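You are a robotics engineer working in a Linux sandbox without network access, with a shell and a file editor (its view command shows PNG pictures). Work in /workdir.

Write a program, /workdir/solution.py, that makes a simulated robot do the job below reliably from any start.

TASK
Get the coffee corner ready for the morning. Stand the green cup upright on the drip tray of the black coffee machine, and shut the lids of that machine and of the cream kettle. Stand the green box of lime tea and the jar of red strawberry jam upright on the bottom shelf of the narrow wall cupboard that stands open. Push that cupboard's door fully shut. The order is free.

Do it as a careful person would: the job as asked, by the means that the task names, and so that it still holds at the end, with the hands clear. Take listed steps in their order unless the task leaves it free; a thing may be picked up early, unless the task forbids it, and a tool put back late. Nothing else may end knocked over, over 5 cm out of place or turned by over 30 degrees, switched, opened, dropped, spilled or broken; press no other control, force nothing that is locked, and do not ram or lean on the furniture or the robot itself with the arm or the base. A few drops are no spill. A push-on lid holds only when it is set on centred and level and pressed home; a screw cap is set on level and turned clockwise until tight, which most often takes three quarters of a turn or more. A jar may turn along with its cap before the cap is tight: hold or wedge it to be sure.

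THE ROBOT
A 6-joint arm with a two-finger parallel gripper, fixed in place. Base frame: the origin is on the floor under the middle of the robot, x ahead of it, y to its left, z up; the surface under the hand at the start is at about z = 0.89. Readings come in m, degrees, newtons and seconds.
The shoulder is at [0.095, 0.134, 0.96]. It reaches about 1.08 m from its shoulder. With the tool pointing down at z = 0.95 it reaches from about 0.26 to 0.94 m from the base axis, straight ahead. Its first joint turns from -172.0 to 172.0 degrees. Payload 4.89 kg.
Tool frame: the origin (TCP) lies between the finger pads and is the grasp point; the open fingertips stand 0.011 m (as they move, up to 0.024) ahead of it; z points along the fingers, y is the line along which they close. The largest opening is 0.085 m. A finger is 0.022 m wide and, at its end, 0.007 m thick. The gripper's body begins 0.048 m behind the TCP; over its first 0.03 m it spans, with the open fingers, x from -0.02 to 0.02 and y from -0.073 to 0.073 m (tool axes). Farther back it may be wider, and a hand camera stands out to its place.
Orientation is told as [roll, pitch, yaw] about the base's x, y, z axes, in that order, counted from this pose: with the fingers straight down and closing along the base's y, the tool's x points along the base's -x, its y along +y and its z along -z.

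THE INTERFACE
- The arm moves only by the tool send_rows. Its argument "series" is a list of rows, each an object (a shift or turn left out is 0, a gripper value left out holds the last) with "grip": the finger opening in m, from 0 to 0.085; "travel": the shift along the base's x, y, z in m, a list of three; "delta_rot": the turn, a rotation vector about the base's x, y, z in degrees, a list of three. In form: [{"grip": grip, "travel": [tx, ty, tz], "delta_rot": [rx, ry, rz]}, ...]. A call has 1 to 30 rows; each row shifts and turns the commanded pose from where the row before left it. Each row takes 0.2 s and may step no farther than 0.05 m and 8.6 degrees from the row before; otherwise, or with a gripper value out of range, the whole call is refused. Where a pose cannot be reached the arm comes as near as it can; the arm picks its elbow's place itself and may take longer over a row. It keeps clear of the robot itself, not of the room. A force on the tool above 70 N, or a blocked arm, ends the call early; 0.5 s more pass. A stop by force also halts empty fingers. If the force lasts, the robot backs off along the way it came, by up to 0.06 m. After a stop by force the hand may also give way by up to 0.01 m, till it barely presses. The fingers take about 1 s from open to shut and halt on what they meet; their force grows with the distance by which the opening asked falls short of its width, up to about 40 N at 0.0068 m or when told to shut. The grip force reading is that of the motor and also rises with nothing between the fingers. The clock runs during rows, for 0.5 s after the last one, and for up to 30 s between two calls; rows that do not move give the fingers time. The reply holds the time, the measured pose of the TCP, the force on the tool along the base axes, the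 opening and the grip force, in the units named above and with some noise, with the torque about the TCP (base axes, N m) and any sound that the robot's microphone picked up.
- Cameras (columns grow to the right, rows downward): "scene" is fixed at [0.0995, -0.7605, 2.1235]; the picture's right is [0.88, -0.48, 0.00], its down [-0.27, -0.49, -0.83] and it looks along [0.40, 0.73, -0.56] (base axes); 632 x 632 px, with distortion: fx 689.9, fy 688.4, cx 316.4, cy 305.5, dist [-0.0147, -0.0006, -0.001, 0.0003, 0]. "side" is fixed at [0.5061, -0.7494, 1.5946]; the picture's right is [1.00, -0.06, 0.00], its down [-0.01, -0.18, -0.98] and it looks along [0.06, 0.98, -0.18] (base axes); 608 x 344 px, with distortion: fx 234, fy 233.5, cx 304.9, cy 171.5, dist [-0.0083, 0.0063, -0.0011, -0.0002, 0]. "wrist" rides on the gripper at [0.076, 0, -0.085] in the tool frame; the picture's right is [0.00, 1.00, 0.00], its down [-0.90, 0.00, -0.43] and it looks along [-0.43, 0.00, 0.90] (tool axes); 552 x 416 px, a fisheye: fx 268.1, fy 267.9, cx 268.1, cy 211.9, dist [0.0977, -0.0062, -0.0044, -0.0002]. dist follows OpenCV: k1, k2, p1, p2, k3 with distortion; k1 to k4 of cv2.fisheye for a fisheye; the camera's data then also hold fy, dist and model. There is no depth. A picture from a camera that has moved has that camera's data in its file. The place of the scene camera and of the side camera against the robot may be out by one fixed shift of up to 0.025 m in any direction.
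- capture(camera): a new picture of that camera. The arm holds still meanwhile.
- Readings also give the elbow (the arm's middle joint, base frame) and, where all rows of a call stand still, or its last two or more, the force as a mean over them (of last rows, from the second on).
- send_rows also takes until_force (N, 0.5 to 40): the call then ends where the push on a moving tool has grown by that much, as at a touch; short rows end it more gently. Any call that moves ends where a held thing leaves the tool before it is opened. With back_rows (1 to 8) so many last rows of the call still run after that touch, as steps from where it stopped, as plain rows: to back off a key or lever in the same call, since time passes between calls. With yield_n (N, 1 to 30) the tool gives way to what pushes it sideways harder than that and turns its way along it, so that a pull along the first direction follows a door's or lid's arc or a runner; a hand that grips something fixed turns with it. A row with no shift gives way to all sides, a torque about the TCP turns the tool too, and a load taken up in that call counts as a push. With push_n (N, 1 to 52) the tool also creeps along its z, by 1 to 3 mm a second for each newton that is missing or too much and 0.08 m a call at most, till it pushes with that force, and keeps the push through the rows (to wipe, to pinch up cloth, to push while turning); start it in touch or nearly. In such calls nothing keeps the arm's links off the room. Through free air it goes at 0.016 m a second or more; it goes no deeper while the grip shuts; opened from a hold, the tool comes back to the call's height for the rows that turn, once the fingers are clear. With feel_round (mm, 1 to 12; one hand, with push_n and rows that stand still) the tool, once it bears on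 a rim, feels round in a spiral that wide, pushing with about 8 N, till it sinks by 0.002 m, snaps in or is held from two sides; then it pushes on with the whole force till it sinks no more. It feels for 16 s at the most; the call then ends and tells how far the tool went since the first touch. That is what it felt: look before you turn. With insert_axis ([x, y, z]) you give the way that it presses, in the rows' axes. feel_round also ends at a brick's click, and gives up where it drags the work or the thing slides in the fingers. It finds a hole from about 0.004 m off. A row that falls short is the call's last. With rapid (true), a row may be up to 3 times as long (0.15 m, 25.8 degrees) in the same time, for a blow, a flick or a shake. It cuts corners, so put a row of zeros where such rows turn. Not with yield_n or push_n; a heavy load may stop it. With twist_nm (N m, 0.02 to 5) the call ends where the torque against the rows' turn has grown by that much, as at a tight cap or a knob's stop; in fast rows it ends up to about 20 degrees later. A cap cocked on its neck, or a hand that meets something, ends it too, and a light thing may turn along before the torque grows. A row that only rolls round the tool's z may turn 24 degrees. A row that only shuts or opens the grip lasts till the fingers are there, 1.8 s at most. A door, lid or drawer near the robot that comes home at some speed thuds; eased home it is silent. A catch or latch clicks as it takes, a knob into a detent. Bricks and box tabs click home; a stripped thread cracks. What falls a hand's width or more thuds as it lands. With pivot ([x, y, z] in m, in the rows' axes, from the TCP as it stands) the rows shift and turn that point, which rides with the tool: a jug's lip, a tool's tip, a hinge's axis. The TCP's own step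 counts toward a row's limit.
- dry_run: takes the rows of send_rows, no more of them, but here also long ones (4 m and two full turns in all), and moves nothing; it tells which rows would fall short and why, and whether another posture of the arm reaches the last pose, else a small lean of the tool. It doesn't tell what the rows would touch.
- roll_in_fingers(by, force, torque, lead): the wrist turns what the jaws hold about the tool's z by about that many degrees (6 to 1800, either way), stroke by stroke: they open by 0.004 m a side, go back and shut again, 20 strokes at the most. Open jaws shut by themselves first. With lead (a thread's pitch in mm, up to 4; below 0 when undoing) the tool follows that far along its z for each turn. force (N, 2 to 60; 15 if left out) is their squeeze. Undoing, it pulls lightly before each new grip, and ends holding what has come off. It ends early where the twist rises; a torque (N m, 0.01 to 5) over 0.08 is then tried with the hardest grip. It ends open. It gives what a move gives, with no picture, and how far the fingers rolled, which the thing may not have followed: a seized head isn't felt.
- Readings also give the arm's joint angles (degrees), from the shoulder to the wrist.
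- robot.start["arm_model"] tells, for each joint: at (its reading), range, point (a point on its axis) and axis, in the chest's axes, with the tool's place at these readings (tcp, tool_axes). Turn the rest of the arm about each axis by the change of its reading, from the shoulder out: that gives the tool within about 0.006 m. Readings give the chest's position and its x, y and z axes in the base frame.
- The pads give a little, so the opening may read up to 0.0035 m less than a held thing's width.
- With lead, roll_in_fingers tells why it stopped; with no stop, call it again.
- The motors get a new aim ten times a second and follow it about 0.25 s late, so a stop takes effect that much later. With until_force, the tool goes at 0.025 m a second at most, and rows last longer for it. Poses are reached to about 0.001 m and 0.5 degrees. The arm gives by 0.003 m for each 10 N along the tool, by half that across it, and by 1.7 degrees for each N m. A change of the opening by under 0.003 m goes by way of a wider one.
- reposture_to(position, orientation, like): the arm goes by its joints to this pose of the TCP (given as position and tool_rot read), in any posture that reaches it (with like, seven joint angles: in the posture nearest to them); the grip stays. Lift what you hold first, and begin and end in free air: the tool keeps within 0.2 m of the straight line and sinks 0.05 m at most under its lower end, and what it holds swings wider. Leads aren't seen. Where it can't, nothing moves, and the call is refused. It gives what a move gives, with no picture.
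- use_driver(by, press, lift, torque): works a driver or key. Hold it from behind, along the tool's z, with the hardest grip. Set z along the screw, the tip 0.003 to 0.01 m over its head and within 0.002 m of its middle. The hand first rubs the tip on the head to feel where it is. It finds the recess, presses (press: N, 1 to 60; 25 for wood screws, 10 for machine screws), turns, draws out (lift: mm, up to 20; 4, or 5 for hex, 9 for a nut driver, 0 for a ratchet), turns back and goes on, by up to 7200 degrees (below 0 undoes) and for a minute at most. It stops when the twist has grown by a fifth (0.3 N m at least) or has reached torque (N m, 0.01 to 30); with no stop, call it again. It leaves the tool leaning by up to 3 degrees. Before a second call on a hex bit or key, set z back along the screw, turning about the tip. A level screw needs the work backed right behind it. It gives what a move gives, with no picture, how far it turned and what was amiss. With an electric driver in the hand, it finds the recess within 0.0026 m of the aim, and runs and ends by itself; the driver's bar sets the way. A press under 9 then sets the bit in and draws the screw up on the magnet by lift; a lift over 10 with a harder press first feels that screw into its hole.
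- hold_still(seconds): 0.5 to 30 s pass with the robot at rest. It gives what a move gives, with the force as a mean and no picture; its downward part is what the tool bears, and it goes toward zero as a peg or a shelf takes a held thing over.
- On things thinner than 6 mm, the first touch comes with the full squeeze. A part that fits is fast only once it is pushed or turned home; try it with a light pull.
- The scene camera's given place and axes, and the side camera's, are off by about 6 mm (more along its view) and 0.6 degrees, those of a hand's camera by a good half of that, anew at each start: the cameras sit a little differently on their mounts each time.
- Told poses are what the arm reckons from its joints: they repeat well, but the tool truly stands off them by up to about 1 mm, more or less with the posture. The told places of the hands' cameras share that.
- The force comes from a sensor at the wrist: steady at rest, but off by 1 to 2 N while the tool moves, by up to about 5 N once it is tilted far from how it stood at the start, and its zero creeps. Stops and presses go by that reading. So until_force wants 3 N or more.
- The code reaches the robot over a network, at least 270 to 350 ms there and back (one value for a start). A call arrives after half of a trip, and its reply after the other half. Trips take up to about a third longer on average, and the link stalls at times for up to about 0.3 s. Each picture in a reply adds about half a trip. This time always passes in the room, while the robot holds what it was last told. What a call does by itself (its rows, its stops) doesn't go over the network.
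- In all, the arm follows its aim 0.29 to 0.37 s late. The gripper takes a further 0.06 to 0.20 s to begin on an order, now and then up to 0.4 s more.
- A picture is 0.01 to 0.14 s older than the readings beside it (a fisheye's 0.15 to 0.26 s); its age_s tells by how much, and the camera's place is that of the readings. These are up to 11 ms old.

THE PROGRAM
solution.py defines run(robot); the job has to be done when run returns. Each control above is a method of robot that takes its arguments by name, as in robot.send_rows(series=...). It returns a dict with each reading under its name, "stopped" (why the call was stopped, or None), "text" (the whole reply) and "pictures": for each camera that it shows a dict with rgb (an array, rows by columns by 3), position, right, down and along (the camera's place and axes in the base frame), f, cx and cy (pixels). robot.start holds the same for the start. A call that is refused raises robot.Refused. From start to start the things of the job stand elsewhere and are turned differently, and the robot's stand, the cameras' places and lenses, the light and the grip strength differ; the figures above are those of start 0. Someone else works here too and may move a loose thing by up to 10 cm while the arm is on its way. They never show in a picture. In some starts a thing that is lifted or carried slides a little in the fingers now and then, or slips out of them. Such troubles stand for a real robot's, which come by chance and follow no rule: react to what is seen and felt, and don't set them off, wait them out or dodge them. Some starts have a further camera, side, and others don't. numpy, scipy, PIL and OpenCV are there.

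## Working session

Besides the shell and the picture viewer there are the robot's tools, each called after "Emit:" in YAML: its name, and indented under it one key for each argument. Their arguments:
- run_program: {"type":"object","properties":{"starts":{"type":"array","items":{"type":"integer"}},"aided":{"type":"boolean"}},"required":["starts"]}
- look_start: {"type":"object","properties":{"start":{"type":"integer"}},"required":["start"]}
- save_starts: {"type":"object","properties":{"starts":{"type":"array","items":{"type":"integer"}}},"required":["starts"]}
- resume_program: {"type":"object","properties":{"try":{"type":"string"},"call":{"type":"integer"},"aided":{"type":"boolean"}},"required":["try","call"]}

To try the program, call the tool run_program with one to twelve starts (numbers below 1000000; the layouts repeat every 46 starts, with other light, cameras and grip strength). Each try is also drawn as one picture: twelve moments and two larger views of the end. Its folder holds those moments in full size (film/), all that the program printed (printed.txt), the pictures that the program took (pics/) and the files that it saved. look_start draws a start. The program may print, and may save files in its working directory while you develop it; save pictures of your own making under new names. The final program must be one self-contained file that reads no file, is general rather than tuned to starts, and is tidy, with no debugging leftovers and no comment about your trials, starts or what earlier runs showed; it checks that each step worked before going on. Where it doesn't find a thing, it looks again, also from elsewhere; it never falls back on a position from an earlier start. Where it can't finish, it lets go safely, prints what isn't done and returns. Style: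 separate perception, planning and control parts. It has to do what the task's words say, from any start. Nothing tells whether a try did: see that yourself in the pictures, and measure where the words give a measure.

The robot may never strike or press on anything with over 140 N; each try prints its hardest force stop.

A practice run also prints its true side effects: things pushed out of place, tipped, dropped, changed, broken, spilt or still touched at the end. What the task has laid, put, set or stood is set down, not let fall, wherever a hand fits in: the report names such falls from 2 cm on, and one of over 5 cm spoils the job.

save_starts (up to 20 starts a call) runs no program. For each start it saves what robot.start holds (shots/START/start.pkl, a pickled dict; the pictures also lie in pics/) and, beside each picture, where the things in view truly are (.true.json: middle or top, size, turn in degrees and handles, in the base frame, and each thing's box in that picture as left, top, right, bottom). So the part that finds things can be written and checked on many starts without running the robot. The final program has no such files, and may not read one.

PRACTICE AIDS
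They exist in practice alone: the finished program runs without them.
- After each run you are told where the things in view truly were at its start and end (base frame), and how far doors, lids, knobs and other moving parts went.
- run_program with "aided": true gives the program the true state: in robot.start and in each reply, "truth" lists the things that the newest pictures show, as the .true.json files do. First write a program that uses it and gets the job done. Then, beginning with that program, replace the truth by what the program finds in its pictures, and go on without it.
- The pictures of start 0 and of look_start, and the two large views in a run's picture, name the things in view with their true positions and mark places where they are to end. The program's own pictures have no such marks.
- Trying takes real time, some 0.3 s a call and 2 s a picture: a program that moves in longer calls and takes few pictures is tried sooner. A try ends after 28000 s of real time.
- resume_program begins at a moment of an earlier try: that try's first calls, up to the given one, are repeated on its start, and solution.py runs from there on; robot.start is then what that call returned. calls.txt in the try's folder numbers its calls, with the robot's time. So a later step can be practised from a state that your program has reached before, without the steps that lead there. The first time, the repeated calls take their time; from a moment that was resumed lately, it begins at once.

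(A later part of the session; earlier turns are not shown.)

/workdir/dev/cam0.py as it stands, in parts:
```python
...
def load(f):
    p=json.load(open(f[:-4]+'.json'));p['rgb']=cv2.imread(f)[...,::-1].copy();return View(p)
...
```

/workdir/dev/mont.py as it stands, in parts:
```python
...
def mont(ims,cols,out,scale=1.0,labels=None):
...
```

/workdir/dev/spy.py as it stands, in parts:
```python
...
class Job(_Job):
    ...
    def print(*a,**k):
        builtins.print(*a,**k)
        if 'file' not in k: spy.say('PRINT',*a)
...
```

Emit:
run_program:
  starts: [34,35,36,37,38,39,40,41,42,43,44,45]
  aided: false

```text
start 34: the program ran to its end; ended at 448 s after 143 calls; force stops 0; side effects: none; picture: runs/033_start34/film.png
truly, at the start (base frame, m): coffee brewer lid middle [0.731, 0.361, 1.251], turned to 75.0 degrees (shut 0.0, open 80.0); kettle lid middle [0.826, 0.195, 1.161], turned to 75.0 degrees (shut 0.0, open 82.0); jam jar middle [0.476, 0.182, 0.937], turned 159.0 degrees; narrow wall cupboard bottom shelf top [0.812, 0.317, 1.497], turned -45.0 degrees; lime tea box middle [0.607, -0.083, 0.95], turned -45.0 degrees; coffee cup middle [0.335, 0.211, 0.929], turned -37.0 degrees; coffee brewer cup tray top [0.63, 0.28, 0.912], turned -51.0 degrees; narrow wall cupboard door middle [0.679, -0.083, 1.828], turned to 90.0 degrees (shut 0.0, open 95.0); coffee brewer cup button middle [0.636, 0.251, 1.13], slid to -0.0 (shut 0.0, open 0.002); coffee brewer power button middle [0.603, 0.292, 1.13], slid to -0.0 (shut 0.0, open 0.002); coffee brewer middle [0.701, 0.338, 1.031], turned -51.0 degrees
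truly, at the end (base frame, m): coffee brewer lid middle [0.675, 0.317, 1.192], turned to -0.0 degrees (shut 0.0, open 80.0); kettle lid middle [0.861, 0.22, 1.105], turned to -0.0 degrees (shut 0.0, open 82.0); narrow wall cupboard bottom shelf top [0.812, 0.317, 1.497], turned -45.0 degrees; coffee cup middle [0.626, 0.296, 0.951], turned 92.0 degrees; narrow wall cupboard door middle [0.692, 0.197, 1.828], turned to -0.0 degrees (shut 0.0, open 95.0)
truly, parts that move: coffee brewer lid turns from 0 (shut) to 80 (open) degrees: 75 at the start, -0 to 75 on the way, -0 at the end; kettle lid turns from 0 (shut) to 82 (open) degrees: 75 at the start, -0 to 75 on the way, -0 at the end; narrow wall cupboard door turns from 0 (shut) to 95 (open) degrees: 90 at the start, 0 to 90 on the way, -0 at the end; coffee brewer cup button slides from 0 (shut) to 2 (open) mm: -0 at the start, -0 to -0 on the way, -0 at the end; coffee brewer power button slides from 0 (shut) to 2 (open) mm: -0 at the start, -0 to -0 on the way, -0 at the end; dishwasher start button slides from 0 (shut) to 2 (open) mm: -0 at the start, -0 to -0 on the way, -0 at the end; kettle switch turns from 0 (shut) to 14 (open) degrees: 0 at the start, 0 to 0 on the way, 0 at the end; oven mode dial turns from 0 (shut) to 270 (open) degrees: 0 at the start, 0 to 0 on the way, 0 at the end
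Could not pick up the cup: things are not where they were.
The coffee corner is ready.

start 35: the program ran to its end; ended at 531 s after 179 calls; force stops 0; side effects: none; picture: runs/033_start35/film.png
truly, at the start (base frame, m): coffee brewer lid middle [0.695, 0.326, 1.251], turned to 75.0 degrees (shut 0.0, open 80.0); kettle lid middle [0.79, 0.16, 1.161], turned to 75.0 degrees (shut 0.0, open 82.0); jam jar middle [0.542, -0.001, 0.937], turned -173.0 degrees; lime tea box middle [0.602, -0.129, 0.95], turned 155.0 degrees; coffee cup middle [0.381, 0.193, 0.929], turned 176.0 degrees; coffee brewer cup tray top [0.595, 0.245, 0.912], turned -51.0 degrees; narrow wall cupboard door middle [0.644, -0.118, 1.828], turned to 90.0 degrees (shut 0.0, open 95.0); coffee brewer cup button middle [0.601, 0.216, 1.13], slid to -0.0 (shut 0.0, open 0.002); coffee brewer power button middle [0.568, 0.256, 1.13], slid to -0.0 (shut 0.0, open 0.002); coffee brewer middle [0.666, 0.303, 1.031], turned -51.0 degrees; kettle middle [0.802, 0.169, 1.004], turned -145.0 degrees; kettle switch middle [0.727, 0.234, 0.928], turned to 0.0 degrees (shut 0.0, open 14.0)
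truly, at the end (base frame, m): coffee brewer lid middle [0.64, 0.281, 1.192], turned to -0.0 degrees (shut 0.0, open 80.0); kettle lid middle [0.825, 0.185, 1.105], turned to -0.0 degrees (shut 0.0, open 82.0); narrow wall cupboard bottom shelf top [0.777, 0.282, 1.497], turned -45.0 degrees; coffee cup middle [0.59, 0.262, 0.951], turned 94.0 degrees; coffee brewer cup tray top [0.595, 0.245, 0.912], turned -51.0 degrees; narrow wall cupboard door middle [0.657, 0.162, 1.828], turned to -0.0 degrees (shut 0.0, open 95.0); coffee brewer power button middle [0.568, 0.256, 1.13], slid to -0.0 (shut 0.0, open 0.002); coffee brewer cup button middle [0.601, 0.216, 1.13], slid to -0.0 (shut 0.0, open 0.002)
truly, parts that move: coffee brewer lid turns from 0 (shut) to 80 (open) degrees: 75 at the start, -0 to 75 on the way, -0 at the end; kettle lid turns from 0 (shut) to 82 (open) degrees: 75 at the start, -0 to 75 on the way, -0 at the end; narrow wall cupboard door turns from 0 (shut) to 95 (open) degrees: 90 at the start, 0 to 90 on the way, -0 at the end; coffee brewer cup button slides from 0 (shut) to 2 (open) mm: -0 at the start, -0 to -0 on the way, -0 at the end; coffee brewer power button slides from 0 (shut) to 2 (open) mm: -0 at the start, -0 to -0 on the way, -0 at the end; kettle switch turns from 0 (shut) to 14 (open) degrees: 0 at the start, 0 to 0 on the way, 0 at the end; dishwasher start button slides from 0 (shut) to 2 (open) mm: -0 at the start, -0 to -0 on the way, -0 at the end; oven mode dial turns from 0 (shut) to 270 (open) degrees: 0 at the start, 0 to 0 on the way, 0 at the end
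Could not set down the tea box: stopped in row 8: the held thing left the tool; the commanded pose is now the measured one.
The coffee corner is ready.

start 36: the program ran to its end; ended at 411 s after 131 calls; force stops 0; side effects: none; picture: runs/033_start36/film.png
truly, at the start (base frame, m): coffee brewer lid middle [0.731, 0.361, 1.251], turned to 75.0 degrees (shut 0.0, open 80.0); kettle lid middle [0.826, 0.195, 1.161], turned to 75.0 degrees (shut 0.0, open 82.0); jam jar middle [0.704, 0.001, 0.937], turned -154.0 degrees; narrow wall cupboard bottom shelf top [0.812, 0.317, 1.497], turned -45.0 degrees; lime tea box middle [0.618, -0.106, 0.95], turned 19.0 degrees; coffee cup middle [0.431, 0.142, 0.929], turned 84.0 degrees; coffee brewer cup tray top [0.63, 0.28, 0.912], turned -51.0 degrees; narrow wall cupboard door middle [0.679, -0.083, 1.828], turned to 90.0 degrees (shut 0.0, open 95.0); coffee brewer cup button middle [0.636, 0.251, 1.13], slid to -0.0 (shut 0.0, open 0.002); coffee brewer power button middle [0.603, 0.292, 1.13], slid to -0.0 (shut 0.0, open 0.002); coffee brewer middle [0.701, 0.338, 1.031], turned -51.0 degrees
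truly, at the end (base frame, m): coffee brewer lid middle [0.675, 0.317, 1.192], turned to -0.0 degrees (shut 0.0, open 80.0); kettle lid middle [0.861, 0.22, 1.105], turned to -0.0 degrees (shut 0.0, open 82.0); narrow wall cupboard bottom shelf top [0.812, 0.317, 1.497], turned -45.0 degrees; coffee cup middle [0.628, 0.297, 0.951], turned 93.0 degrees; coffee brewer cup tray top [0.63, 0.28, 0.912], turned -51.0 degrees; narrow wall cupboard door middle [0.692, 0.197, 1.828], turned to -0.0 degrees (shut 0.0, open 95.0); coffee brewer power button middle [0.603, 0.292, 1.13], slid to -0.0 (shut 0.0, open 0.002); coffee brewer cup button middle [0.636, 0.251, 1.13], slid to -0.0 (shut 0.0, open 0.002)
truly, parts that move: coffee brewer lid turns from 0 (shut) to 80 (open) degrees: 75 at the start, -0 to 75 on the way, -0 at the end; kettle lid turns from 0 (shut) to 82 (open) degrees: 75 at the start, -0 to 75 on the way, -0 at the end; narrow wall cupboard door turns from 0 (shut) to 95 (open) degrees: 90 at the start, 0 to 90 on the way, -0 at the end; coffee brewer cup button slides from 0 (shut) to 2 (open) mm: -0 at the start, -0 to -0 on the way, -0 at the end; coffee brewer power button slides from 0 (shut) to 2 (open) mm: -0 at the start, -0 to -0 on the way, -0 at the end; dishwasher start button slides from 0 (shut) to 2 (open) mm: -0 at the start, -0 to -0 on the way, -0 at the end; kettle switch turns from 0 (shut) to 14 (open) degrees: 0 at the start, 0 to 0 on the way, 0 at the end; oven mode dial turns from 0 (shut) to 270 (open) degrees: 0 at the start, 0 to 0 on the way, 0 at the end
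The coffee corner is ready.

start 37: the program ran to its end; ended at 527 s after 169 calls; force stops 0; side effects: none; picture: runs/033_start37/film.png
truly, at the start (base frame, m): coffee brewer lid middle [0.66, 0.362, 1.251], turned to 75.0 degrees (shut 0.0, open 80.0); kettle lid middle [0.755, 0.195, 1.161], turned to 75.0 degrees (shut 0.0, open 82.0); jam jar middle [0.424, 0.049, 0.937], turned -29.0 degrees; narrow wall cupboard bottom shelf top [0.742, 0.318, 1.497], turned -45.0 degrees; lime tea box middle [0.485, -0.044, 0.95], turned -13.0 degrees; coffee cup middle [0.347, 0.243, 0.929], turned 66.0 degrees; coffee brewer cup tray top [0.559, 0.28, 0.912], turned -51.0 degrees; narrow wall cupboard door middle [0.609, -0.083, 1.828], turned to 90.0 degrees (shut 0.0, open 95.0); coffee brewer cup button middle [0.565, 0.251, 1.13], slid to -0.0 (shut 0.0, open 0.002); coffee brewer power button middle [0.533, 0.292, 1.13], slid to -0.0 (shut 0.0, open 0.002); coffee brewer middle [0.631, 0.338, 1.031], turned -51.0 degrees
truly, at the end (base frame, m): coffee brewer lid middle [0.605, 0.317, 1.192], turned to -0.0 degrees (shut 0.0, open 80.0); kettle lid middle [0.79, 0.22, 1.105], turned to -0.0 degrees (shut 0.0, open 82.0); jam jar middle [0.618, 0.318, 1.544], turned -26.0 degrees; narrow wall cupboard bottom shelf top [0.742, 0.318, 1.497], turned -45.0 degrees; lime tea box middle [0.719, 0.221, 1.557], turned 45.0 degrees; coffee cup middle [0.574, 0.272, 0.951], turned -25.0 degrees; coffee brewer cup tray top [0.559, 0.28, 0.912], turned -51.0 degrees; narrow wall cupboard door middle [0.621, 0.198, 1.828], turned to -0.0 degrees (shut 0.0, open 95.0); coffee brewer power button middle [0.533, 0.292, 1.13], slid to -0.0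 (shut 0.0, open 0.002); coffee brewer cup button middle [0.565, 0.251, 1.13], slid to -0.0 (shut 0.0, open 0.002)
truly, parts that move: coffee brewer lid turns from 0 (shut) to 80 (open) degrees: 75 at the start, -0 to 75 on the way, -0 at the end; kettle lid turns from 0 (shut) to 82 (open) degrees: 75 at the start, -0 to 75 on the way, -0 at the end; narrow wall cupboard door turns from 0 (shut) to 95 (open) degrees: 90 at the start, 0 to 90 on the way, -0 at the end; coffee brewer cup button slides from 0 (shut) to 2 (open) mm: -0 at the start, -0 to -0 on the way, -0 at the end; coffee brewer power button slides from 0 (shut) to 2 (open) mm: -0 at the start, -0 to -0 on the way, -0 at the end; dishwasher start button slides from 0 (shut) to 2 (open) mm: -0 at the start, -0 to -0 on the way, -0 at the end; kettle switch turns from 0 (shut) to 14 (open) degrees: 0 at the start, 0 to 0 on the way, 0 at the end; dishwasher program dial turns from 0 (shut) to 240 (open) degrees: 0 at the start, 0 to 0 on the way, 0 at the end
Could not pick up the cup: things are not where they were.
The coffee corner is ready.

start 38: the program ran to its end; ended at 412 s after 135 calls; force stops 0; side effects: none; picture: runs/033_start38/film.png
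truly, at the start (base frame, m): coffee brewer lid middle [0.731, 0.361, 1.251], turned to 75.0 degrees (shut 0.0, open 80.0); kettle lid middle [0.826, 0.195, 1.161], turned to 75.0 degrees (shut 0.0, open 82.0); jam jar middle [0.617, -0.091, 0.937], turned -29.0 degrees; lime tea box middle [0.7, -0.028, 0.95], turned 154.0 degrees; coffee cup middle [0.34, 0.209, 0.929], turned 75.0 degrees; coffee brewer cup tray top [0.63, 0.28, 0.912], turned -51.0 degrees; narrow wall cupboard door middle [0.679, -0.083, 1.828], turned to 90.0 degrees (shut 0.0, open 95.0); coffee brewer cup button middle [0.636, 0.251, 1.13], slid to -0.0 (shut 0.0, open 0.002); coffee brewer power button middle [0.603, 0.292, 1.13], slid to -0.0 (shut 0.0, open 0.002); coffee brewer middle [0.701, 0.338, 1.031], turned -51.0 degrees
truly, at the end (base frame, m): coffee brewer lid middle [0.675, 0.317, 1.192], turned to -0.0 degrees (shut 0.0, open 80.0); kettle lid middle [0.861, 0.22, 1.105], turned to -0.0 degrees (shut 0.0, open 82.0); narrow wall cupboard bottom shelf top [0.812, 0.317, 1.497], turned -45.0 degrees; coffee cup middle [0.645, 0.274, 0.951], turned -17.0 degrees; coffee brewer cup tray top [0.63, 0.28, 0.912], turned -51.0 degrees; narrow wall cupboard door middle [0.692, 0.197, 1.828], turned to -0.0 degrees (shut 0.0, open 95.0); coffee brewer power button middle [0.603, 0.292, 1.13], slid to -0.0 (shut 0.0, open 0.002); coffee brewer cup button middle [0.636, 0.251, 1.13], slid to -0.0 (shut 0.0, open 0.002)
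truly, parts that move: coffee brewer lid turns from 0 (shut) to 80 (open) degrees: 75 at the start, -0 to 75 on the way, -0 at the end; kettle lid turns from 0 (shut) to 82 (open) degrees: 75 at the start, -0 to 75 on the way, -0 at the end; narrow wall cupboard door turns from 0 (shut) to 95 (open) degrees: 90 at the start, 0 to 90 on the way, -0 at the end; coffee brewer cup button slides from 0 (shut) to 2 (open) mm: -0 at the start, -0 to -0 on the way, -0 at the end; coffee brewer power button slides from 0 (shut) to 2 (open) mm: -0 at the start, -0 to -0 on the way, -0 at the end; dishwasher start button slides from 0 (shut) to 2 (open) mm: -0 at the start, -0 to -0 on the way, -0 at the end; kettle switch turns from 0 (shut) to 14 (open) degrees: 0 at the start, 0 to 0 on the way, 0 at the end; oven mode dial turns from 0 (shut) to 270 (open) degrees: 0 at the start, 0 to 0 on the way, 0 at the end
The coffee corner is ready.

start 39: the program ran to its end; ended at 418 s after 135 calls; force stops 0; side effects: none; picture: runs/033_start39/film.png
truly, at the start (base frame, m): coffee brewer lid middle [0.695, 0.326, 1.251], turned to 75.0 degrees (shut 0.0, open 80.0); kettle lid middle [0.79, 0.16, 1.161], turned to 75.0 degrees (shut 0.0, open 82.0); jam jar middle [0.581, 0.004, 0.937], turned -130.0 degrees; narrow wall cupboard bottom shelf top [0.777, 0.282, 1.497], turned -45.0 degrees; lime tea box middle [0.413, 0.014, 0.95], turned 48.0 degrees; coffee cup middle [0.452, 0.142, 0.929], turned 41.0 degrees; coffee brewer cup tray top [0.595, 0.245, 0.912], turned -51.0 degrees; narrow wall cupboard door middle [0.644, -0.118, 1.828], turned to 90.0 degrees (shut 0.0, open 95.0); coffee brewer cup button middle [0.601, 0.216, 1.13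], slid to -0.0 (shut 0.0, open 0.002); coffee brewer power button middle [0.568, 0.256, 1.13], slid to -0.0 (shut 0.0, open 0.002); kettle middle [0.802, 0.169, 1.004], turned -145.0 degrees; coffee brewer middle [0.666, 0.303, 1.031], turned -51.0 degrees; kettle switch middle [0.727, 0.234, 0.928], turned to 0.0 degrees (shut 0.0, open 14.0); kettle base middle [0.828, 0.187, 0.901], turned -145.0 degrees; kettle base plug middle [0.965, 0.279, 1.135], turned -45.0 degrees
truly, at the end (base frame, m): coffee brewer lid middle [0.64, 0.281, 1.192], turned to -0.0 degrees (shut 0.0, open 80.0); kettle lid middle [0.825, 0.185, 1.105], turned to -0.0 degrees (shut 0.0, open 82.0); narrow wall cupboard bottom shelf top [0.777, 0.282, 1.497], turned -45.0 degrees; coffee cup middle [0.611, 0.238, 0.951], turned -20.0 degrees; coffee brewer cup tray top [0.595, 0.245, 0.912], turned -51.0 degrees; narrow wall cupboard door middle [0.657, 0.162, 1.828], turned to -0.0 degrees (shut 0.0, open 95.0)
truly, parts that move: coffee brewer lid turns from 0 (shut) to 80 (open) degrees: 75 at the start, -0 to 75 on the way, -0 at the end; kettle lid turns from 0 (shut) to 82 (open) degrees: 75 at the start, -0 to 75 on the way, -0 at the end; narrow wall cupboard door turns from 0 (shut) to 95 (open) degrees: 90 at the start, 0 to 90 on the way, -0 at the end; coffee brewer cup button slides from 0 (shut) to 2 (open) mm: -0 at the start, -0 to -0 on the way, -0 at the end; coffee brewer power button slides from 0 (shut) to 2 (open) mm: -0 at the start, -0 to -0 on the way, -0 at the end; kettle switch turns from 0 (shut) to 14 (open) degrees: 0 at the start, 0 to 0 on the way, 0 at the end; dishwasher start button slides from 0 (shut) to 2 (open) mm: -0 at the start, -0 to -0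 on the way, -0 at the end; oven mode dial turns from 0 (shut) to 270 (open) degrees: 0 at the start, 0 to 0 on the way, 0 at the end
The coffee corner is ready.

start 40: the program ran to its end; ended at 415 s after 132 calls; force stops 0; side effects: none; picture: runs/033_start40/film.png
truly, at the start (base frame, m): coffee brewer lid middle [0.731, 0.361, 1.251], turned to 75.0 degrees (shut 0.0, open 80.0); kettle lid middle [0.826, 0.195, 1.161], turned to 75.0 degrees (shut 0.0, open 82.0); jam jar middle [0.581, 0.042, 0.937], turned -4.0 degrees; lime tea box middle [0.664, -0.035, 0.95], turned -20.0 degrees; coffee cup middle [0.424, 0.141, 0.929], turned -84.0 degrees; coffee brewer cup tray top [0.63, 0.28, 0.912], turned -51.0 degrees; narrow wall cupboard door middle [0.679, -0.083, 1.828], turned to 90.0 degrees (shut 0.0, open 95.0); coffee brewer cup button middle [0.636, 0.251, 1.13], slid to -0.0 (shut 0.0, open 0.002); coffee brewer power button middle [0.603, 0.292, 1.13], slid to -0.0 (shut 0.0, open 0.002); coffee brewer middle [0.701, 0.338, 1.031], turned -51.0 degrees
truly, at the end (base frame, m): coffee brewer lid middle [0.675, 0.317, 1.192], turned to -0.0 degrees (shut 0.0, open 80.0); kettle lid middle [0.861, 0.22, 1.105], turned to -0.0 degrees (shut 0.0, open 82.0); narrow wall cupboard bottom shelf top [0.812, 0.317, 1.497], turned -45.0 degrees; coffee cup middle [0.627, 0.293, 0.951], turned 95.0 degrees; coffee brewer cup tray top [0.63, 0.28, 0.912], turned -51.0 degrees; narrow wall cupboard door middle [0.692, 0.197, 1.828], turned to -0.0 degrees (shut 0.0, open 95.0); coffee brewer power button middle [0.603, 0.292, 1.13], slid to -0.0 (shut 0.0, open 0.002); coffee brewer cup button middle [0.636, 0.251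, 1.13], slid to -0.0 (shut 0.0, open 0.002)
truly, parts that move: coffee brewer lid turns from 0 (shut) to 80 (open) degrees: 75 at the start, -0 to 75 on the way, -0 at the end; kettle lid turns from 0 (shut) to 82 (open) degrees: 75 at the start, -0 to 75 on the way, -0 at the end; narrow wall cupboard door turns from 0 (shut) to 95 (open) degrees: 90 at the start, 0 to 90 on the way, -0 at the end; coffee brewer cup button slides from 0 (shut) to 2 (open) mm: -0 at the start, -0 to -0 on the way, -0 at the end; coffee brewer power button slides from 0 (shut) to 2 (open) mm: -0 at the start, -0 to -0 on the way, -0 at the end; dishwasher start button slides from 0 (shut) to 2 (open) mm: -0 at the start, -0 to -0 on the way, -0 at the end; kettle switch turns from 0 (shut) to 14 (open) degrees: 0 at the start, 0 to 0 on the way, 0 at the end; oven mode dial turns from 0 (shut) to 270 (open) degrees: 0 at the start, 0 to 0 on the way, 0 at the end
The coffee corner is ready.

start 41: the program ran to its end; ended at 492 s after 164 calls; force stops 0; side effects: none; picture: runs/033_start41/film.png
truly, at the start (base frame, m): coffee brewer lid middle [0.311, 0.722, 1.251], turned to 75.0 degrees (shut 0.0, open 80.0); kettle lid middle [0.496, 0.672, 1.161], turned to 75.0 degrees (shut 0.0, open 82.0); jam jar middle [0.474, 0.397, 0.937], turned 35.0 degrees; narrow wall cupboard bottom shelf top [0.4, 0.749, 1.497], turned 0.0 degrees; lime tea box middle [0.545, 0.514, 0.95], turned -179.0 degrees; coffee cup middle [0.166, 0.432, 0.929], turned -177.0 degrees; coffee brewer cup tray top [0.297, 0.593, 0.912], turned -6.0 degrees; narrow wall cupboard door middle [0.589, 0.372, 1.828], turned to 90.0 degrees (shut 0.0, open 95.0)
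truly, at the end (base frame, m): coffee brewer lid middle [0.304, 0.651, 1.192], turned to -0.0 degrees (shut 0.0, open 80.0); kettle lid middle [0.503, 0.714, 1.105], turned to -0.0 degrees (shut 0.0, open 82.0); narrow wall cupboard bottom shelf top [0.4, 0.749, 1.497], turned 0.0 degrees; coffee cup middle [0.283, 0.605, 0.951], turned 136.0 degrees; coffee brewer cup tray top [0.297, 0.593, 0.912], turned -6.0 degrees; narrow wall cupboard door middle [0.4, 0.579, 1.828], turned to -0.0 degrees (shut 0.0, open 95.0)
truly, parts that move: coffee brewer lid turns from 0 (shut) to 80 (open) degrees: 75 at the start, -0 to 75 on the way, -0 at the end; kettle lid turns from 0 (shut) to 82 (open) degrees: 75 at the start, -0 to 75 on the way, -0 at the end; narrow wall cupboard door turns from 0 (shut) to 95 (open) degrees: 90 at the start, 0 to 90 on the way, -0 at the end; dishwasher start button slides from 0 (shut) to 2 (open) mm: -0 at the start, -0 to -0 on the way, -0 at the end; coffee brewer cup button slides from 0 (shut) to 2 (open) mm: -0 at the start, -0 to -0 on the way, -0 at the end; coffee brewer power button slides from 0 (shut) to 2 (open) mm: -0 at the start, -0 to -0 on the way, -0 at the end; kettle switch turns from 0 (shut) to 14 (open) degrees: 0 at the start, 0 to 0 on the way, 0 at the end; oven mode dial turns from 0 (shut) to 270 (open) degrees: 0 at the start, 0 to 0 on the way, 0 at the end
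The coffee corner is ready.

start 42: the program ran to its end; ended at 424 s after 137 calls; force stops 0; side effects: none; picture: runs/033_start42/film.png
truly, at the start (base frame, m): coffee brewer lid middle [0.695, 0.326, 1.251], turned to 75.0 degrees (shut 0.0, open 80.0); kettle lid middle [0.79, 0.16, 1.161], turned to 75.0 degrees (shut 0.0, open 82.0); jam jar middle [0.456, 0.176, 0.937], turned 38.0 degrees; lime tea box middle [0.53, -0.049, 0.95], turned -88.0 degrees; coffee cup middle [0.334, 0.269, 0.929], turned -31.0 degrees; coffee brewer cup tray top [0.595, 0.245, 0.912], turned -51.0 degrees; narrow wall cupboard door middle [0.644, -0.118, 1.828], turned to 90.0 degrees (shut 0.0, open 95.0); coffee brewer cup button middle [0.601, 0.216, 1.13], slid to -0.0 (shut 0.0, open 0.002); coffee brewer power button middle [0.568, 0.256, 1.13], slid to -0.0 (shut 0.0, open 0.002); coffee brewer middle [0.666, 0.303, 1.031], turned -51.0 degrees; kettle middle [0.802, 0.169, 1.004], turned -145.0 degrees; kettle switch middle [0.727, 0.234, 0.928], turned to 0.0 degrees (shut 0.0, open 14.0)
truly, at the end (base frame, m): coffee brewer lid middle [0.64, 0.281, 1.192], turned to -0.0 degrees (shut 0.0, open 80.0); kettle lid middle [0.825, 0.185, 1.105], turned to -0.0 degrees (shut 0.0, open 82.0); narrow wall cupboard bottom shelf top [0.777, 0.282, 1.497], turned -45.0 degrees; coffee cup middle [0.592, 0.263, 0.951], turned 98.0 degrees; coffee brewer cup tray top [0.595, 0.245, 0.912], turned -51.0 degrees; narrow wall cupboard door middle [0.657, 0.162, 1.828], turned to -0.0 degrees (shut 0.0, open 95.0); coffee brewer power button middle [0.568, 0.256, 1.13], slid to -0.0 (shut 0.0, open 0.002); coffee brewer cup button middle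 [0.601, 0.216, 1.13], slid to -0.0 (shut 0.0, open 0.002)
truly, parts that move: coffee brewer lid turns from 0 (shut) to 80 (open) degrees: 75 at the start, -0 to 75 on the way, -0 at the end; kettle lid turns from 0 (shut) to 82 (open) degrees: 75 at the start, -0 to 75 on the way, -0 at the end; narrow wall cupboard door turns from 0 (shut) to 95 (open) degrees: 90 at the start, 0 to 90 on the way, -0 at the end; coffee brewer cup button slides from 0 (shut) to 2 (open) mm: -0 at the start, -0 to -0 on the way, -0 at the end; coffee brewer power button slides from 0 (shut) to 2 (open) mm: -0 at the start, -0 to -0 on the way, -0 at the end; kettle switch turns from 0 (shut) to 14 (open) degrees: 0 at the start, 0 to 0 on the way, 0 at the end; dishwasher start button slides from 0 (shut) to 2 (open) mm: -0 at the start, -0 to -0 on the way, -0 at the end; oven mode dial turns from 0 (shut) to 270 (open) degrees: 0 at the start, 0 to 0 on the way, 0 at the end
The coffee corner is ready.

start 43: the program ran to its end; ended at 530 s after 170 calls; force stops 0; side effects: none; picture: runs/033_start43/film.png
truly, at the start (base frame, m): coffee brewer lid middle [0.66, 0.362, 1.251], turned to 75.0 degrees (shut 0.0, open 80.0); kettle lid middle [0.755, 0.195, 1.161], turned to 75.0 degrees (shut 0.0, open 82.0); jam jar middle [0.551, -0.002, 0.937], turned -86.0 degrees; narrow wall cupboard bottom shelf top [0.742, 0.318, 1.497], turned -45.0 degrees; lime tea box middle [0.445, 0.138, 0.95], turned -133.0 degrees; coffee cup middle [0.267, 0.339, 0.929], turned -8.0 degrees; coffee brewer cup tray top [0.559, 0.28, 0.912], turned -51.0 degrees; narrow wall cupboard door middle [0.609, -0.083, 1.828], turned to 90.0 degrees (shut 0.0, open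 95.0); coffee brewer cup button middle [0.565, 0.251, 1.13], slid to -0.0 (shut 0.0, open 0.002); coffee brewer power button middle [0.533, 0.292, 1.13], slid to -0.0 (shut 0.0, open 0.002); coffee brewer middle [0.631, 0.338, 1.031], turned -51.0 degrees; kettle middle [0.767, 0.204, 1.004], turned -145.0 degrees; kettle switch middle [0.692, 0.27, 0.928], turned to 0.0 degrees (shut 0.0, open 14.0)
truly, at the end (base frame, m): coffee brewer lid middle [0.605, 0.317, 1.192], turned to -0.0 degrees (shut 0.0, open 80.0); kettle lid middle [0.79, 0.22, 1.105], turned to -0.0 degrees (shut 0.0, open 82.0); narrow wall cupboard bottom shelf top [0.742, 0.318, 1.497], turned -45.0 degrees; coffee cup middle [0.552, 0.295, 0.951], turned 100.0 degrees; coffee brewer cup tray top [0.559, 0.28, 0.912], turned -51.0 degrees; narrow wall cupboard door middle [0.621, 0.198, 1.828], turned to -0.0 degrees (shut 0.0, open 95.0); coffee brewer power button middle [0.533, 0.292, 1.13], slid to -0.0 (shut 0.0, open 0.002); coffee brewer cup button middle [0.565, 0.251, 1.13], slid to -0.0 (shut 0.0, open 0.002)
truly, parts that move: coffee brewer lid turns from 0 (shut) to 80 (open) degrees: 75 at the start, -0 to 75 on the way, -0 at the end; kettle lid turns from 0 (shut) to 82 (open) degrees: 75 at the start, -0 to 75 on the way, -0 at the end; narrow wall cupboard door turns from 0 (shut) to 95 (open) degrees: 90 at the start, 0 to 90 on the way, -0 at the end; coffee brewer cup button slides from 0 (shut) to 2 (open) mm: -0 at the start, -0 to -0 on the way, -0 at the end; coffee brewer power button slides from 0 (shut) to 2 (open) mm: -0 at the start, -0 to -0 on the way, -0 at the end; kettle switch turns from 0 (shut) to 14 (open) degrees: 0 at the start, 0 to 0 on the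 way, 0 at the end; oven mode dial turns from 0 (shut) to 270 (open) degrees: 0 at the start, 0 to 0 on the way, 0 at the end; dishwasher start button slides from 0 (shut) to 2 (open) mm: -0 at the start, -0 to -0 on the way, -0 at the end
Could not pick up the jam jar: things are not where they were.
The coffee corner is ready.

start 44: the program ran to its end; ended at 604 s after 203 calls; force stops 0; side effects: none; picture: runs/033_start44/film.png
truly, at the start (base frame, m): coffee brewer lid middle [0.731, 0.361, 1.251], turned to 75.0 degrees (shut 0.0, open 80.0); kettle lid middle [0.826, 0.195, 1.161], turned to 75.0 degrees (shut 0.0, open 82.0); jam jar middle [0.475, 0.074, 0.937], turned -177.0 degrees; narrow wall cupboard bottom shelf top [0.812, 0.317, 1.497], turned -45.0 degrees; lime tea box middle [0.565, -0.036, 0.95], turned -4.0 degrees; coffee cup middle [0.282, 0.278, 0.929], turned 139.0 degrees; coffee brewer cup tray top [0.63, 0.28, 0.912], turned -51.0 degrees; narrow wall cupboard door middle [0.679, -0.083, 1.828], turned to 90.0 degrees (shut 0.0, open 95.0); coffee brewer cup button middle [0.636, 0.251, 1.13], slid to -0.0 (shut 0.0, open 0.002); coffee brewer power button middle [0.603, 0.292, 1.13], slid to -0.0 (shut 0.0, open 0.002); coffee brewer middle [0.701, 0.338, 1.031], turned -51.0 degrees
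truly, at the end (base frame, m): coffee brewer lid middle [0.675, 0.317, 1.192], turned to -0.0 degrees (shut 0.0, open 80.0); kettle lid middle [0.861, 0.22, 1.105], turned to -0.0 degrees (shut 0.0, open 82.0); narrow wall cupboard bottom shelf top [0.812, 0.317, 1.497], turned -45.0 degrees; coffee cup middle [0.644, 0.274, 0.951], turned -14.0 degrees; coffee brewer cup tray top [0.63, 0.28, 0.912], turned -51.0 degrees; narrow wall cupboard door middle [0.692, 0.197, 1.828], turned to -0.0 degrees (shut 0.0, open 95.0); coffee brewer power button middle [0.603, 0.292, 1.13], slid to -0.0 (shut 0.0, open 0.002); coffee brewer cup button middle [0.636, 0.251, 1.13], slid to -0.0 (shut 0.0, open 0.002)
truly, parts that move: coffee brewer lid turns from 0 (shut) to 80 (open) degrees: 75 at the start, -0 to 75 on the way, -0 at the end; kettle lid turns from 0 (shut) to 82 (open) degrees: 75 at the start, -0 to 75 on the way, -0 at the end; narrow wall cupboard door turns from 0 (shut) to 95 (open) degrees: 90 at the start, 0 to 90 on the way, -0 at the end; coffee brewer cup button slides from 0 (shut) to 2 (open) mm: -0 at the start, -0 to -0 on the way, -0 at the end; coffee brewer power button slides from 0 (shut) to 2 (open) mm: -0 at the start, -0 to -0 on the way, -0 at the end; dishwasher start button slides from 0 (shut) to 2 (open) mm: -0 at the start, -0 to -0 on the way, -0 at the end; kettle switch turns from 0 (shut) to 14 (open) degrees: 0 at the start, 0 to 0 on the way, 0 at the end; dishwasher program dial turns from 0 (shut) to 240 (open) degrees: 0 at the start, 0 to 0 on the way, 0 at the end
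Could not pick up the jam jar: things are not where they were.
Could not pick up the jam jar: it slid in the fingers.
Could not pick up the jam jar: it slid in the fingers.
The coffee corner is ready.

start 45: the program ran to its end; ended at 490 s after 149 calls; force stops 0; side effects: none; picture: runs/033_start45/film.png
truly, at the start (base frame, m): coffee brewer lid middle [0.766, 0.326, 1.251], turned to 75.0 degrees (shut 0.0, open 80.0); kettle lid middle [0.861, 0.16, 1.161], turned to 75.0 degrees (shut 0.0, open 82.0); jam jar middle [0.523, 0.185, 0.937], turned 63.0 degrees; narrow wall cupboard bottom shelf top [0.848, 0.282, 1.497], turned -45.0 degrees; lime tea box middle [0.613, 0.049, 0.95], turned 124.0 degrees; coffee cup middle [0.396, 0.14, 0.929], turned -154.0 degrees; coffee brewer cup tray top [0.665, 0.245, 0.912], turned -51.0 degrees; narrow wall cupboard door middle [0.715, -0.118, 1.828], turned to 90.0 degrees (shut 0.0, open 95.0); coffee brewer cup button middle [0.671, 0.216, 1.13], slid to -0.0 (shut 0.0, open 0.002); coffee brewer power button middle [0.639, 0.256, 1.13], slid to -0.0 (shut 0.0, open 0.002); coffee brewer middle [0.737, 0.303, 1.031], turned -51.0 degrees
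truly, at the end (base frame, m): coffee brewer lid middle [0.71, 0.281, 1.192], turned to -0.0 degrees (shut 0.0, open 80.0); kettle lid middle [0.896, 0.185, 1.105], turned to -0.0 degrees (shut 0.0, open 82.0); jam jar middle [0.716, 0.289, 1.544], turned 117.0 degrees; narrow wall cupboard bottom shelf top [0.848, 0.282, 1.497], turned -45.0 degrees; lime tea box middle [0.802, 0.208, 1.557], turned 17.0 degrees; coffee cup middle [0.654, 0.256, 0.951], turned 125.0 degrees; coffee brewer cup tray top [0.665, 0.245, 0.912], turned -51.0 degrees; narrow wall cupboard door middle [0.727, 0.162, 1.828], turned to -0.0 degrees (shut 0.0, open 95.0); coffee brewer power button middle [0.639, 0.256, 1.13], slid to -0.0 (shut 0.0, open 0.002); coffee brewer cup button middle [0.671, 0.216, 1.13], slid to -0.0 (shut 0.0, open 0.002)
truly, parts that move: coffee brewer lid turns from 0 (shut) to 80 (open) degrees: 75 at the start, -0 to 75 on the way, -0 at the end; kettle lid turns from 0 (shut) to 82 (open) degrees: 75 at the start, -0 to 75 on the way, -0 at the end; narrow wall cupboard door turns from 0 (shut) to 95 (open) degrees: 90 at the start, 0 to 90 on the way, -0 at the end; coffee brewer cup button slides from 0 (shut) to 2 (open) mm: -0 at the start, -0 to -0 on the way, -0 at the end; coffee brewer power button slides from 0 (shut) to 2 (open) mm: -0 at the start, -0 to -0 on the way, -0 at the end; dishwasher start button slides from 0 (shut) to 2 (open) mm: -0 at the start, -0 to -0 on the way, -0 at the end; kettle switch turns from 0 (shut) to 14 (open) degrees: 0 at the start, 0 to 0 on the way, 0 at the end; oven mode dial turns from 0 (shut) to 270 (open) degrees: 0 at the start, 0 to 0 on the way, 0 at the end
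The coffee corner is ready.
```

```bash
cd /workdir; cat dev/mont.py; cat runs/033_start34/pics/001_wrist.json; echo; head -5 runs/033_start35/calls.txt; ls runs/033_start35; cat > dev/shelfpics.py <<'E'
import sys,glob,json,cv2,numpy as np
sys.path.insert(0,'/workdir/dev')
from mont import mont
ims=[];labs=[]
for run in sys.argv[1:]:
    pics=sorted(glob.glob(run+'/pics/*_wrist.json'))
    hi=[p for p in pics if (j:=json.load(open(p)))['position'][2]>1.5 and j['along'][2]<0]
    p=hi[-1];print(run,p[-14:],'pictures after it:',len(pics)-1-pics.index(p))
    im=cv2.imread(p[:-4]+'png')[::-1,::-1];im=(255*(im/255.)**0.75).astype(np.uint8)
    ims.append(im[0:330,60:492].copy());labs.append(run[-7:])
mont(ims,4,'/tmp/m.png',0.9,labs)
E
python3 dev/shelfpics.py runs/033_start*
```

```text
import sys,cv2,numpy as np
def mont(ims,cols,out,scale=1.0,labels=None):
    ims=[cv2.resize(i,None,fx=scale,fy=scale,interpolation=cv2.INTER_AREA if scale<1 else cv2.INTER_CUBIC) if scale!=1 else i.copy() for i in ims]
    h=max(i.shape[0] for i in ims);w=max(i.shape[1] for i in ims)
    rows=(len(ims)+cols-1)//cols
    M=np.zeros((rows*h,cols*w,3),np.uint8)
    for k,i in enumerate(ims):
        if i.ndim==2: i=cv2.cvtColor(i,cv2.COLOR_GRAY2BGR)
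        if labels: cv2.putText(i,str(labels[k]),(4,16),0,0.55,(0,255,255),2)
        M[k//cols*h:k//cols*h+i.shape[0],k%cols*w:k%cols*w+i.shape[1]]=i
    cv2.imwrite(out,M)
if __name__=='__main__':
    out,cols,scale=sys.argv[1],int(sys.argv[2]),float(sys.argv[3])
    mont([cv2.imread(f) for f in sys.argv[4:]],cols,out,scale,[f.replace('/pics','')[-22:] for f in sys.argv[4:]])
{"position": [0.4241, 0.0399, 1.3146], "right": [0.0011, 1.0, -0.0011], "down": [0.902, -0.0006, 0.4318], "along": [0.4318, -0.0015, -0.902], "f": 268.1, "cx": 268.1, "cy": 211.9, "fy": 267.9, "dist": [0.0977, -0.0062, -0.0044, -0.0002], "model": "fisheye", "age_s": 0.225}
1 0.2 s capture
2 1.0 s capture
3 14.1 s send_rows
4 14.4 s capture
5 18.0 s send_rows
calls.txt
film
film.png
pics
printed.txt
solution.py
runs/033_start34 109_wrist.json pictures after it: 16
runs/033_start35 185_wrist.json pictures after it: 4
runs/033_start36 108_wrist.json pictures after it: 13
runs/033_start37 148_wrist.json pictures after it: 13
runs/033_start38 110_wrist.json pictures after it: 13
runs/033_start39 109_wrist.json pictures after it: 13
runs/033_start40 105_wrist.json pictures after it: 13
runs/033_start41 170_wrist.json pictures after it: 4
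runs/033_start42 109_wrist.json pictures after it: 13Traceback (most recent call last):
  File "/workdir/dev/shelfpics.py", line 8, in <module>
    p=hi[-1];print(run,p[-14:],'pictures after it:',len(pics)-1-pics.index(p))
      ~~^^^^
IndexError: list index out of range
```

View /tmp/m.png

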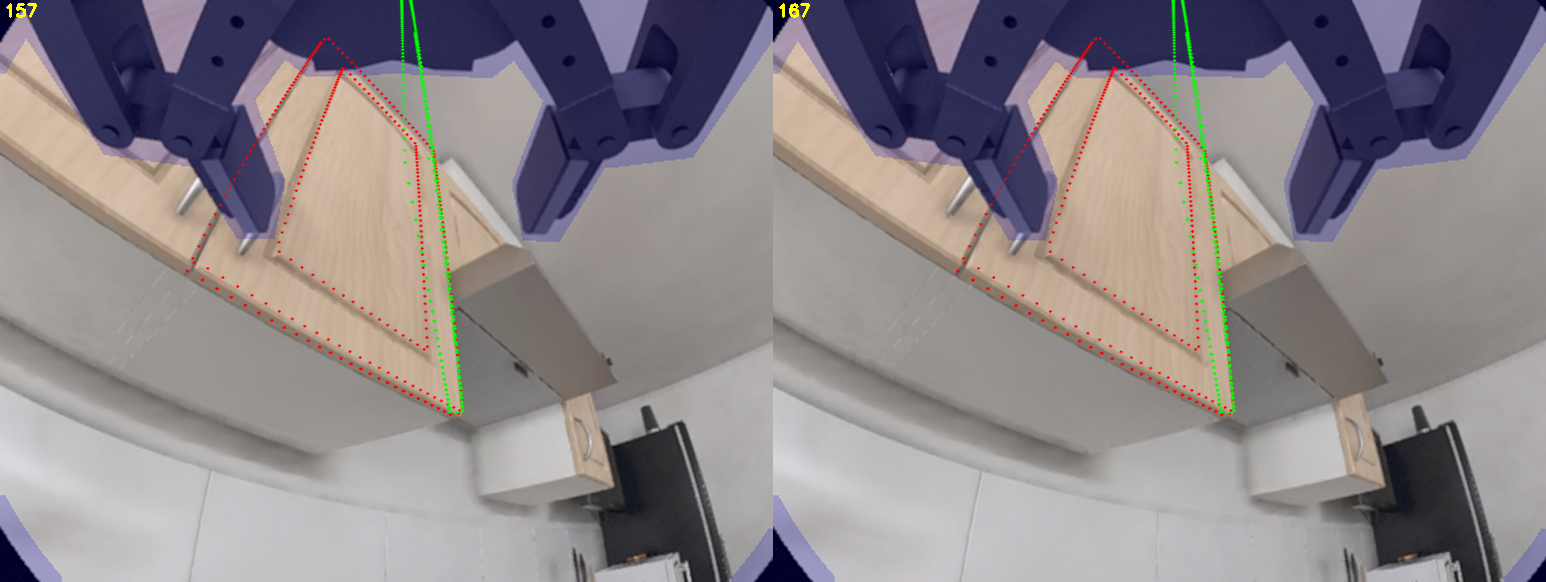

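```bash
cd /workdir; sed -i "s/if (j:=json.load(open(p)))\['position'\]\[2\]>1.5 and j\['along'\]\[2\]<0/if (j:=json.load(open(p)))['position'][2]>1.5/; s#/tmp/m.png#/tmp/shelf.png#" dev/shelfpics.py; python3 dev/shelfpics.py runs/033_start*
```

```text
runs/033_start34 152_wrist.json pictures after it: 2
runs/033_start35 189_wrist.json pictures after it: 2
runs/033_start36 138_wrist.json pictures after it: 2
runs/033_start37 178_wrist.json pictures after it: 2
runs/033_start38 142_wrist.json pictures after it: 2
runs/033_start39 140_wrist.json pictures after it: 2
runs/033_start40 140_wrist.json pictures after it: 2
runs/033_start41 174_wrist.json pictures after it: 2
runs/033_start42 142_wrist.json pictures after it: 2
runs/033_start43 180_wrist.json pictures after it: 2
runs/033_start44 218_wrist.json pictures after it: 2
runs/033_start45 157_wrist.json pictures after it: 2
```

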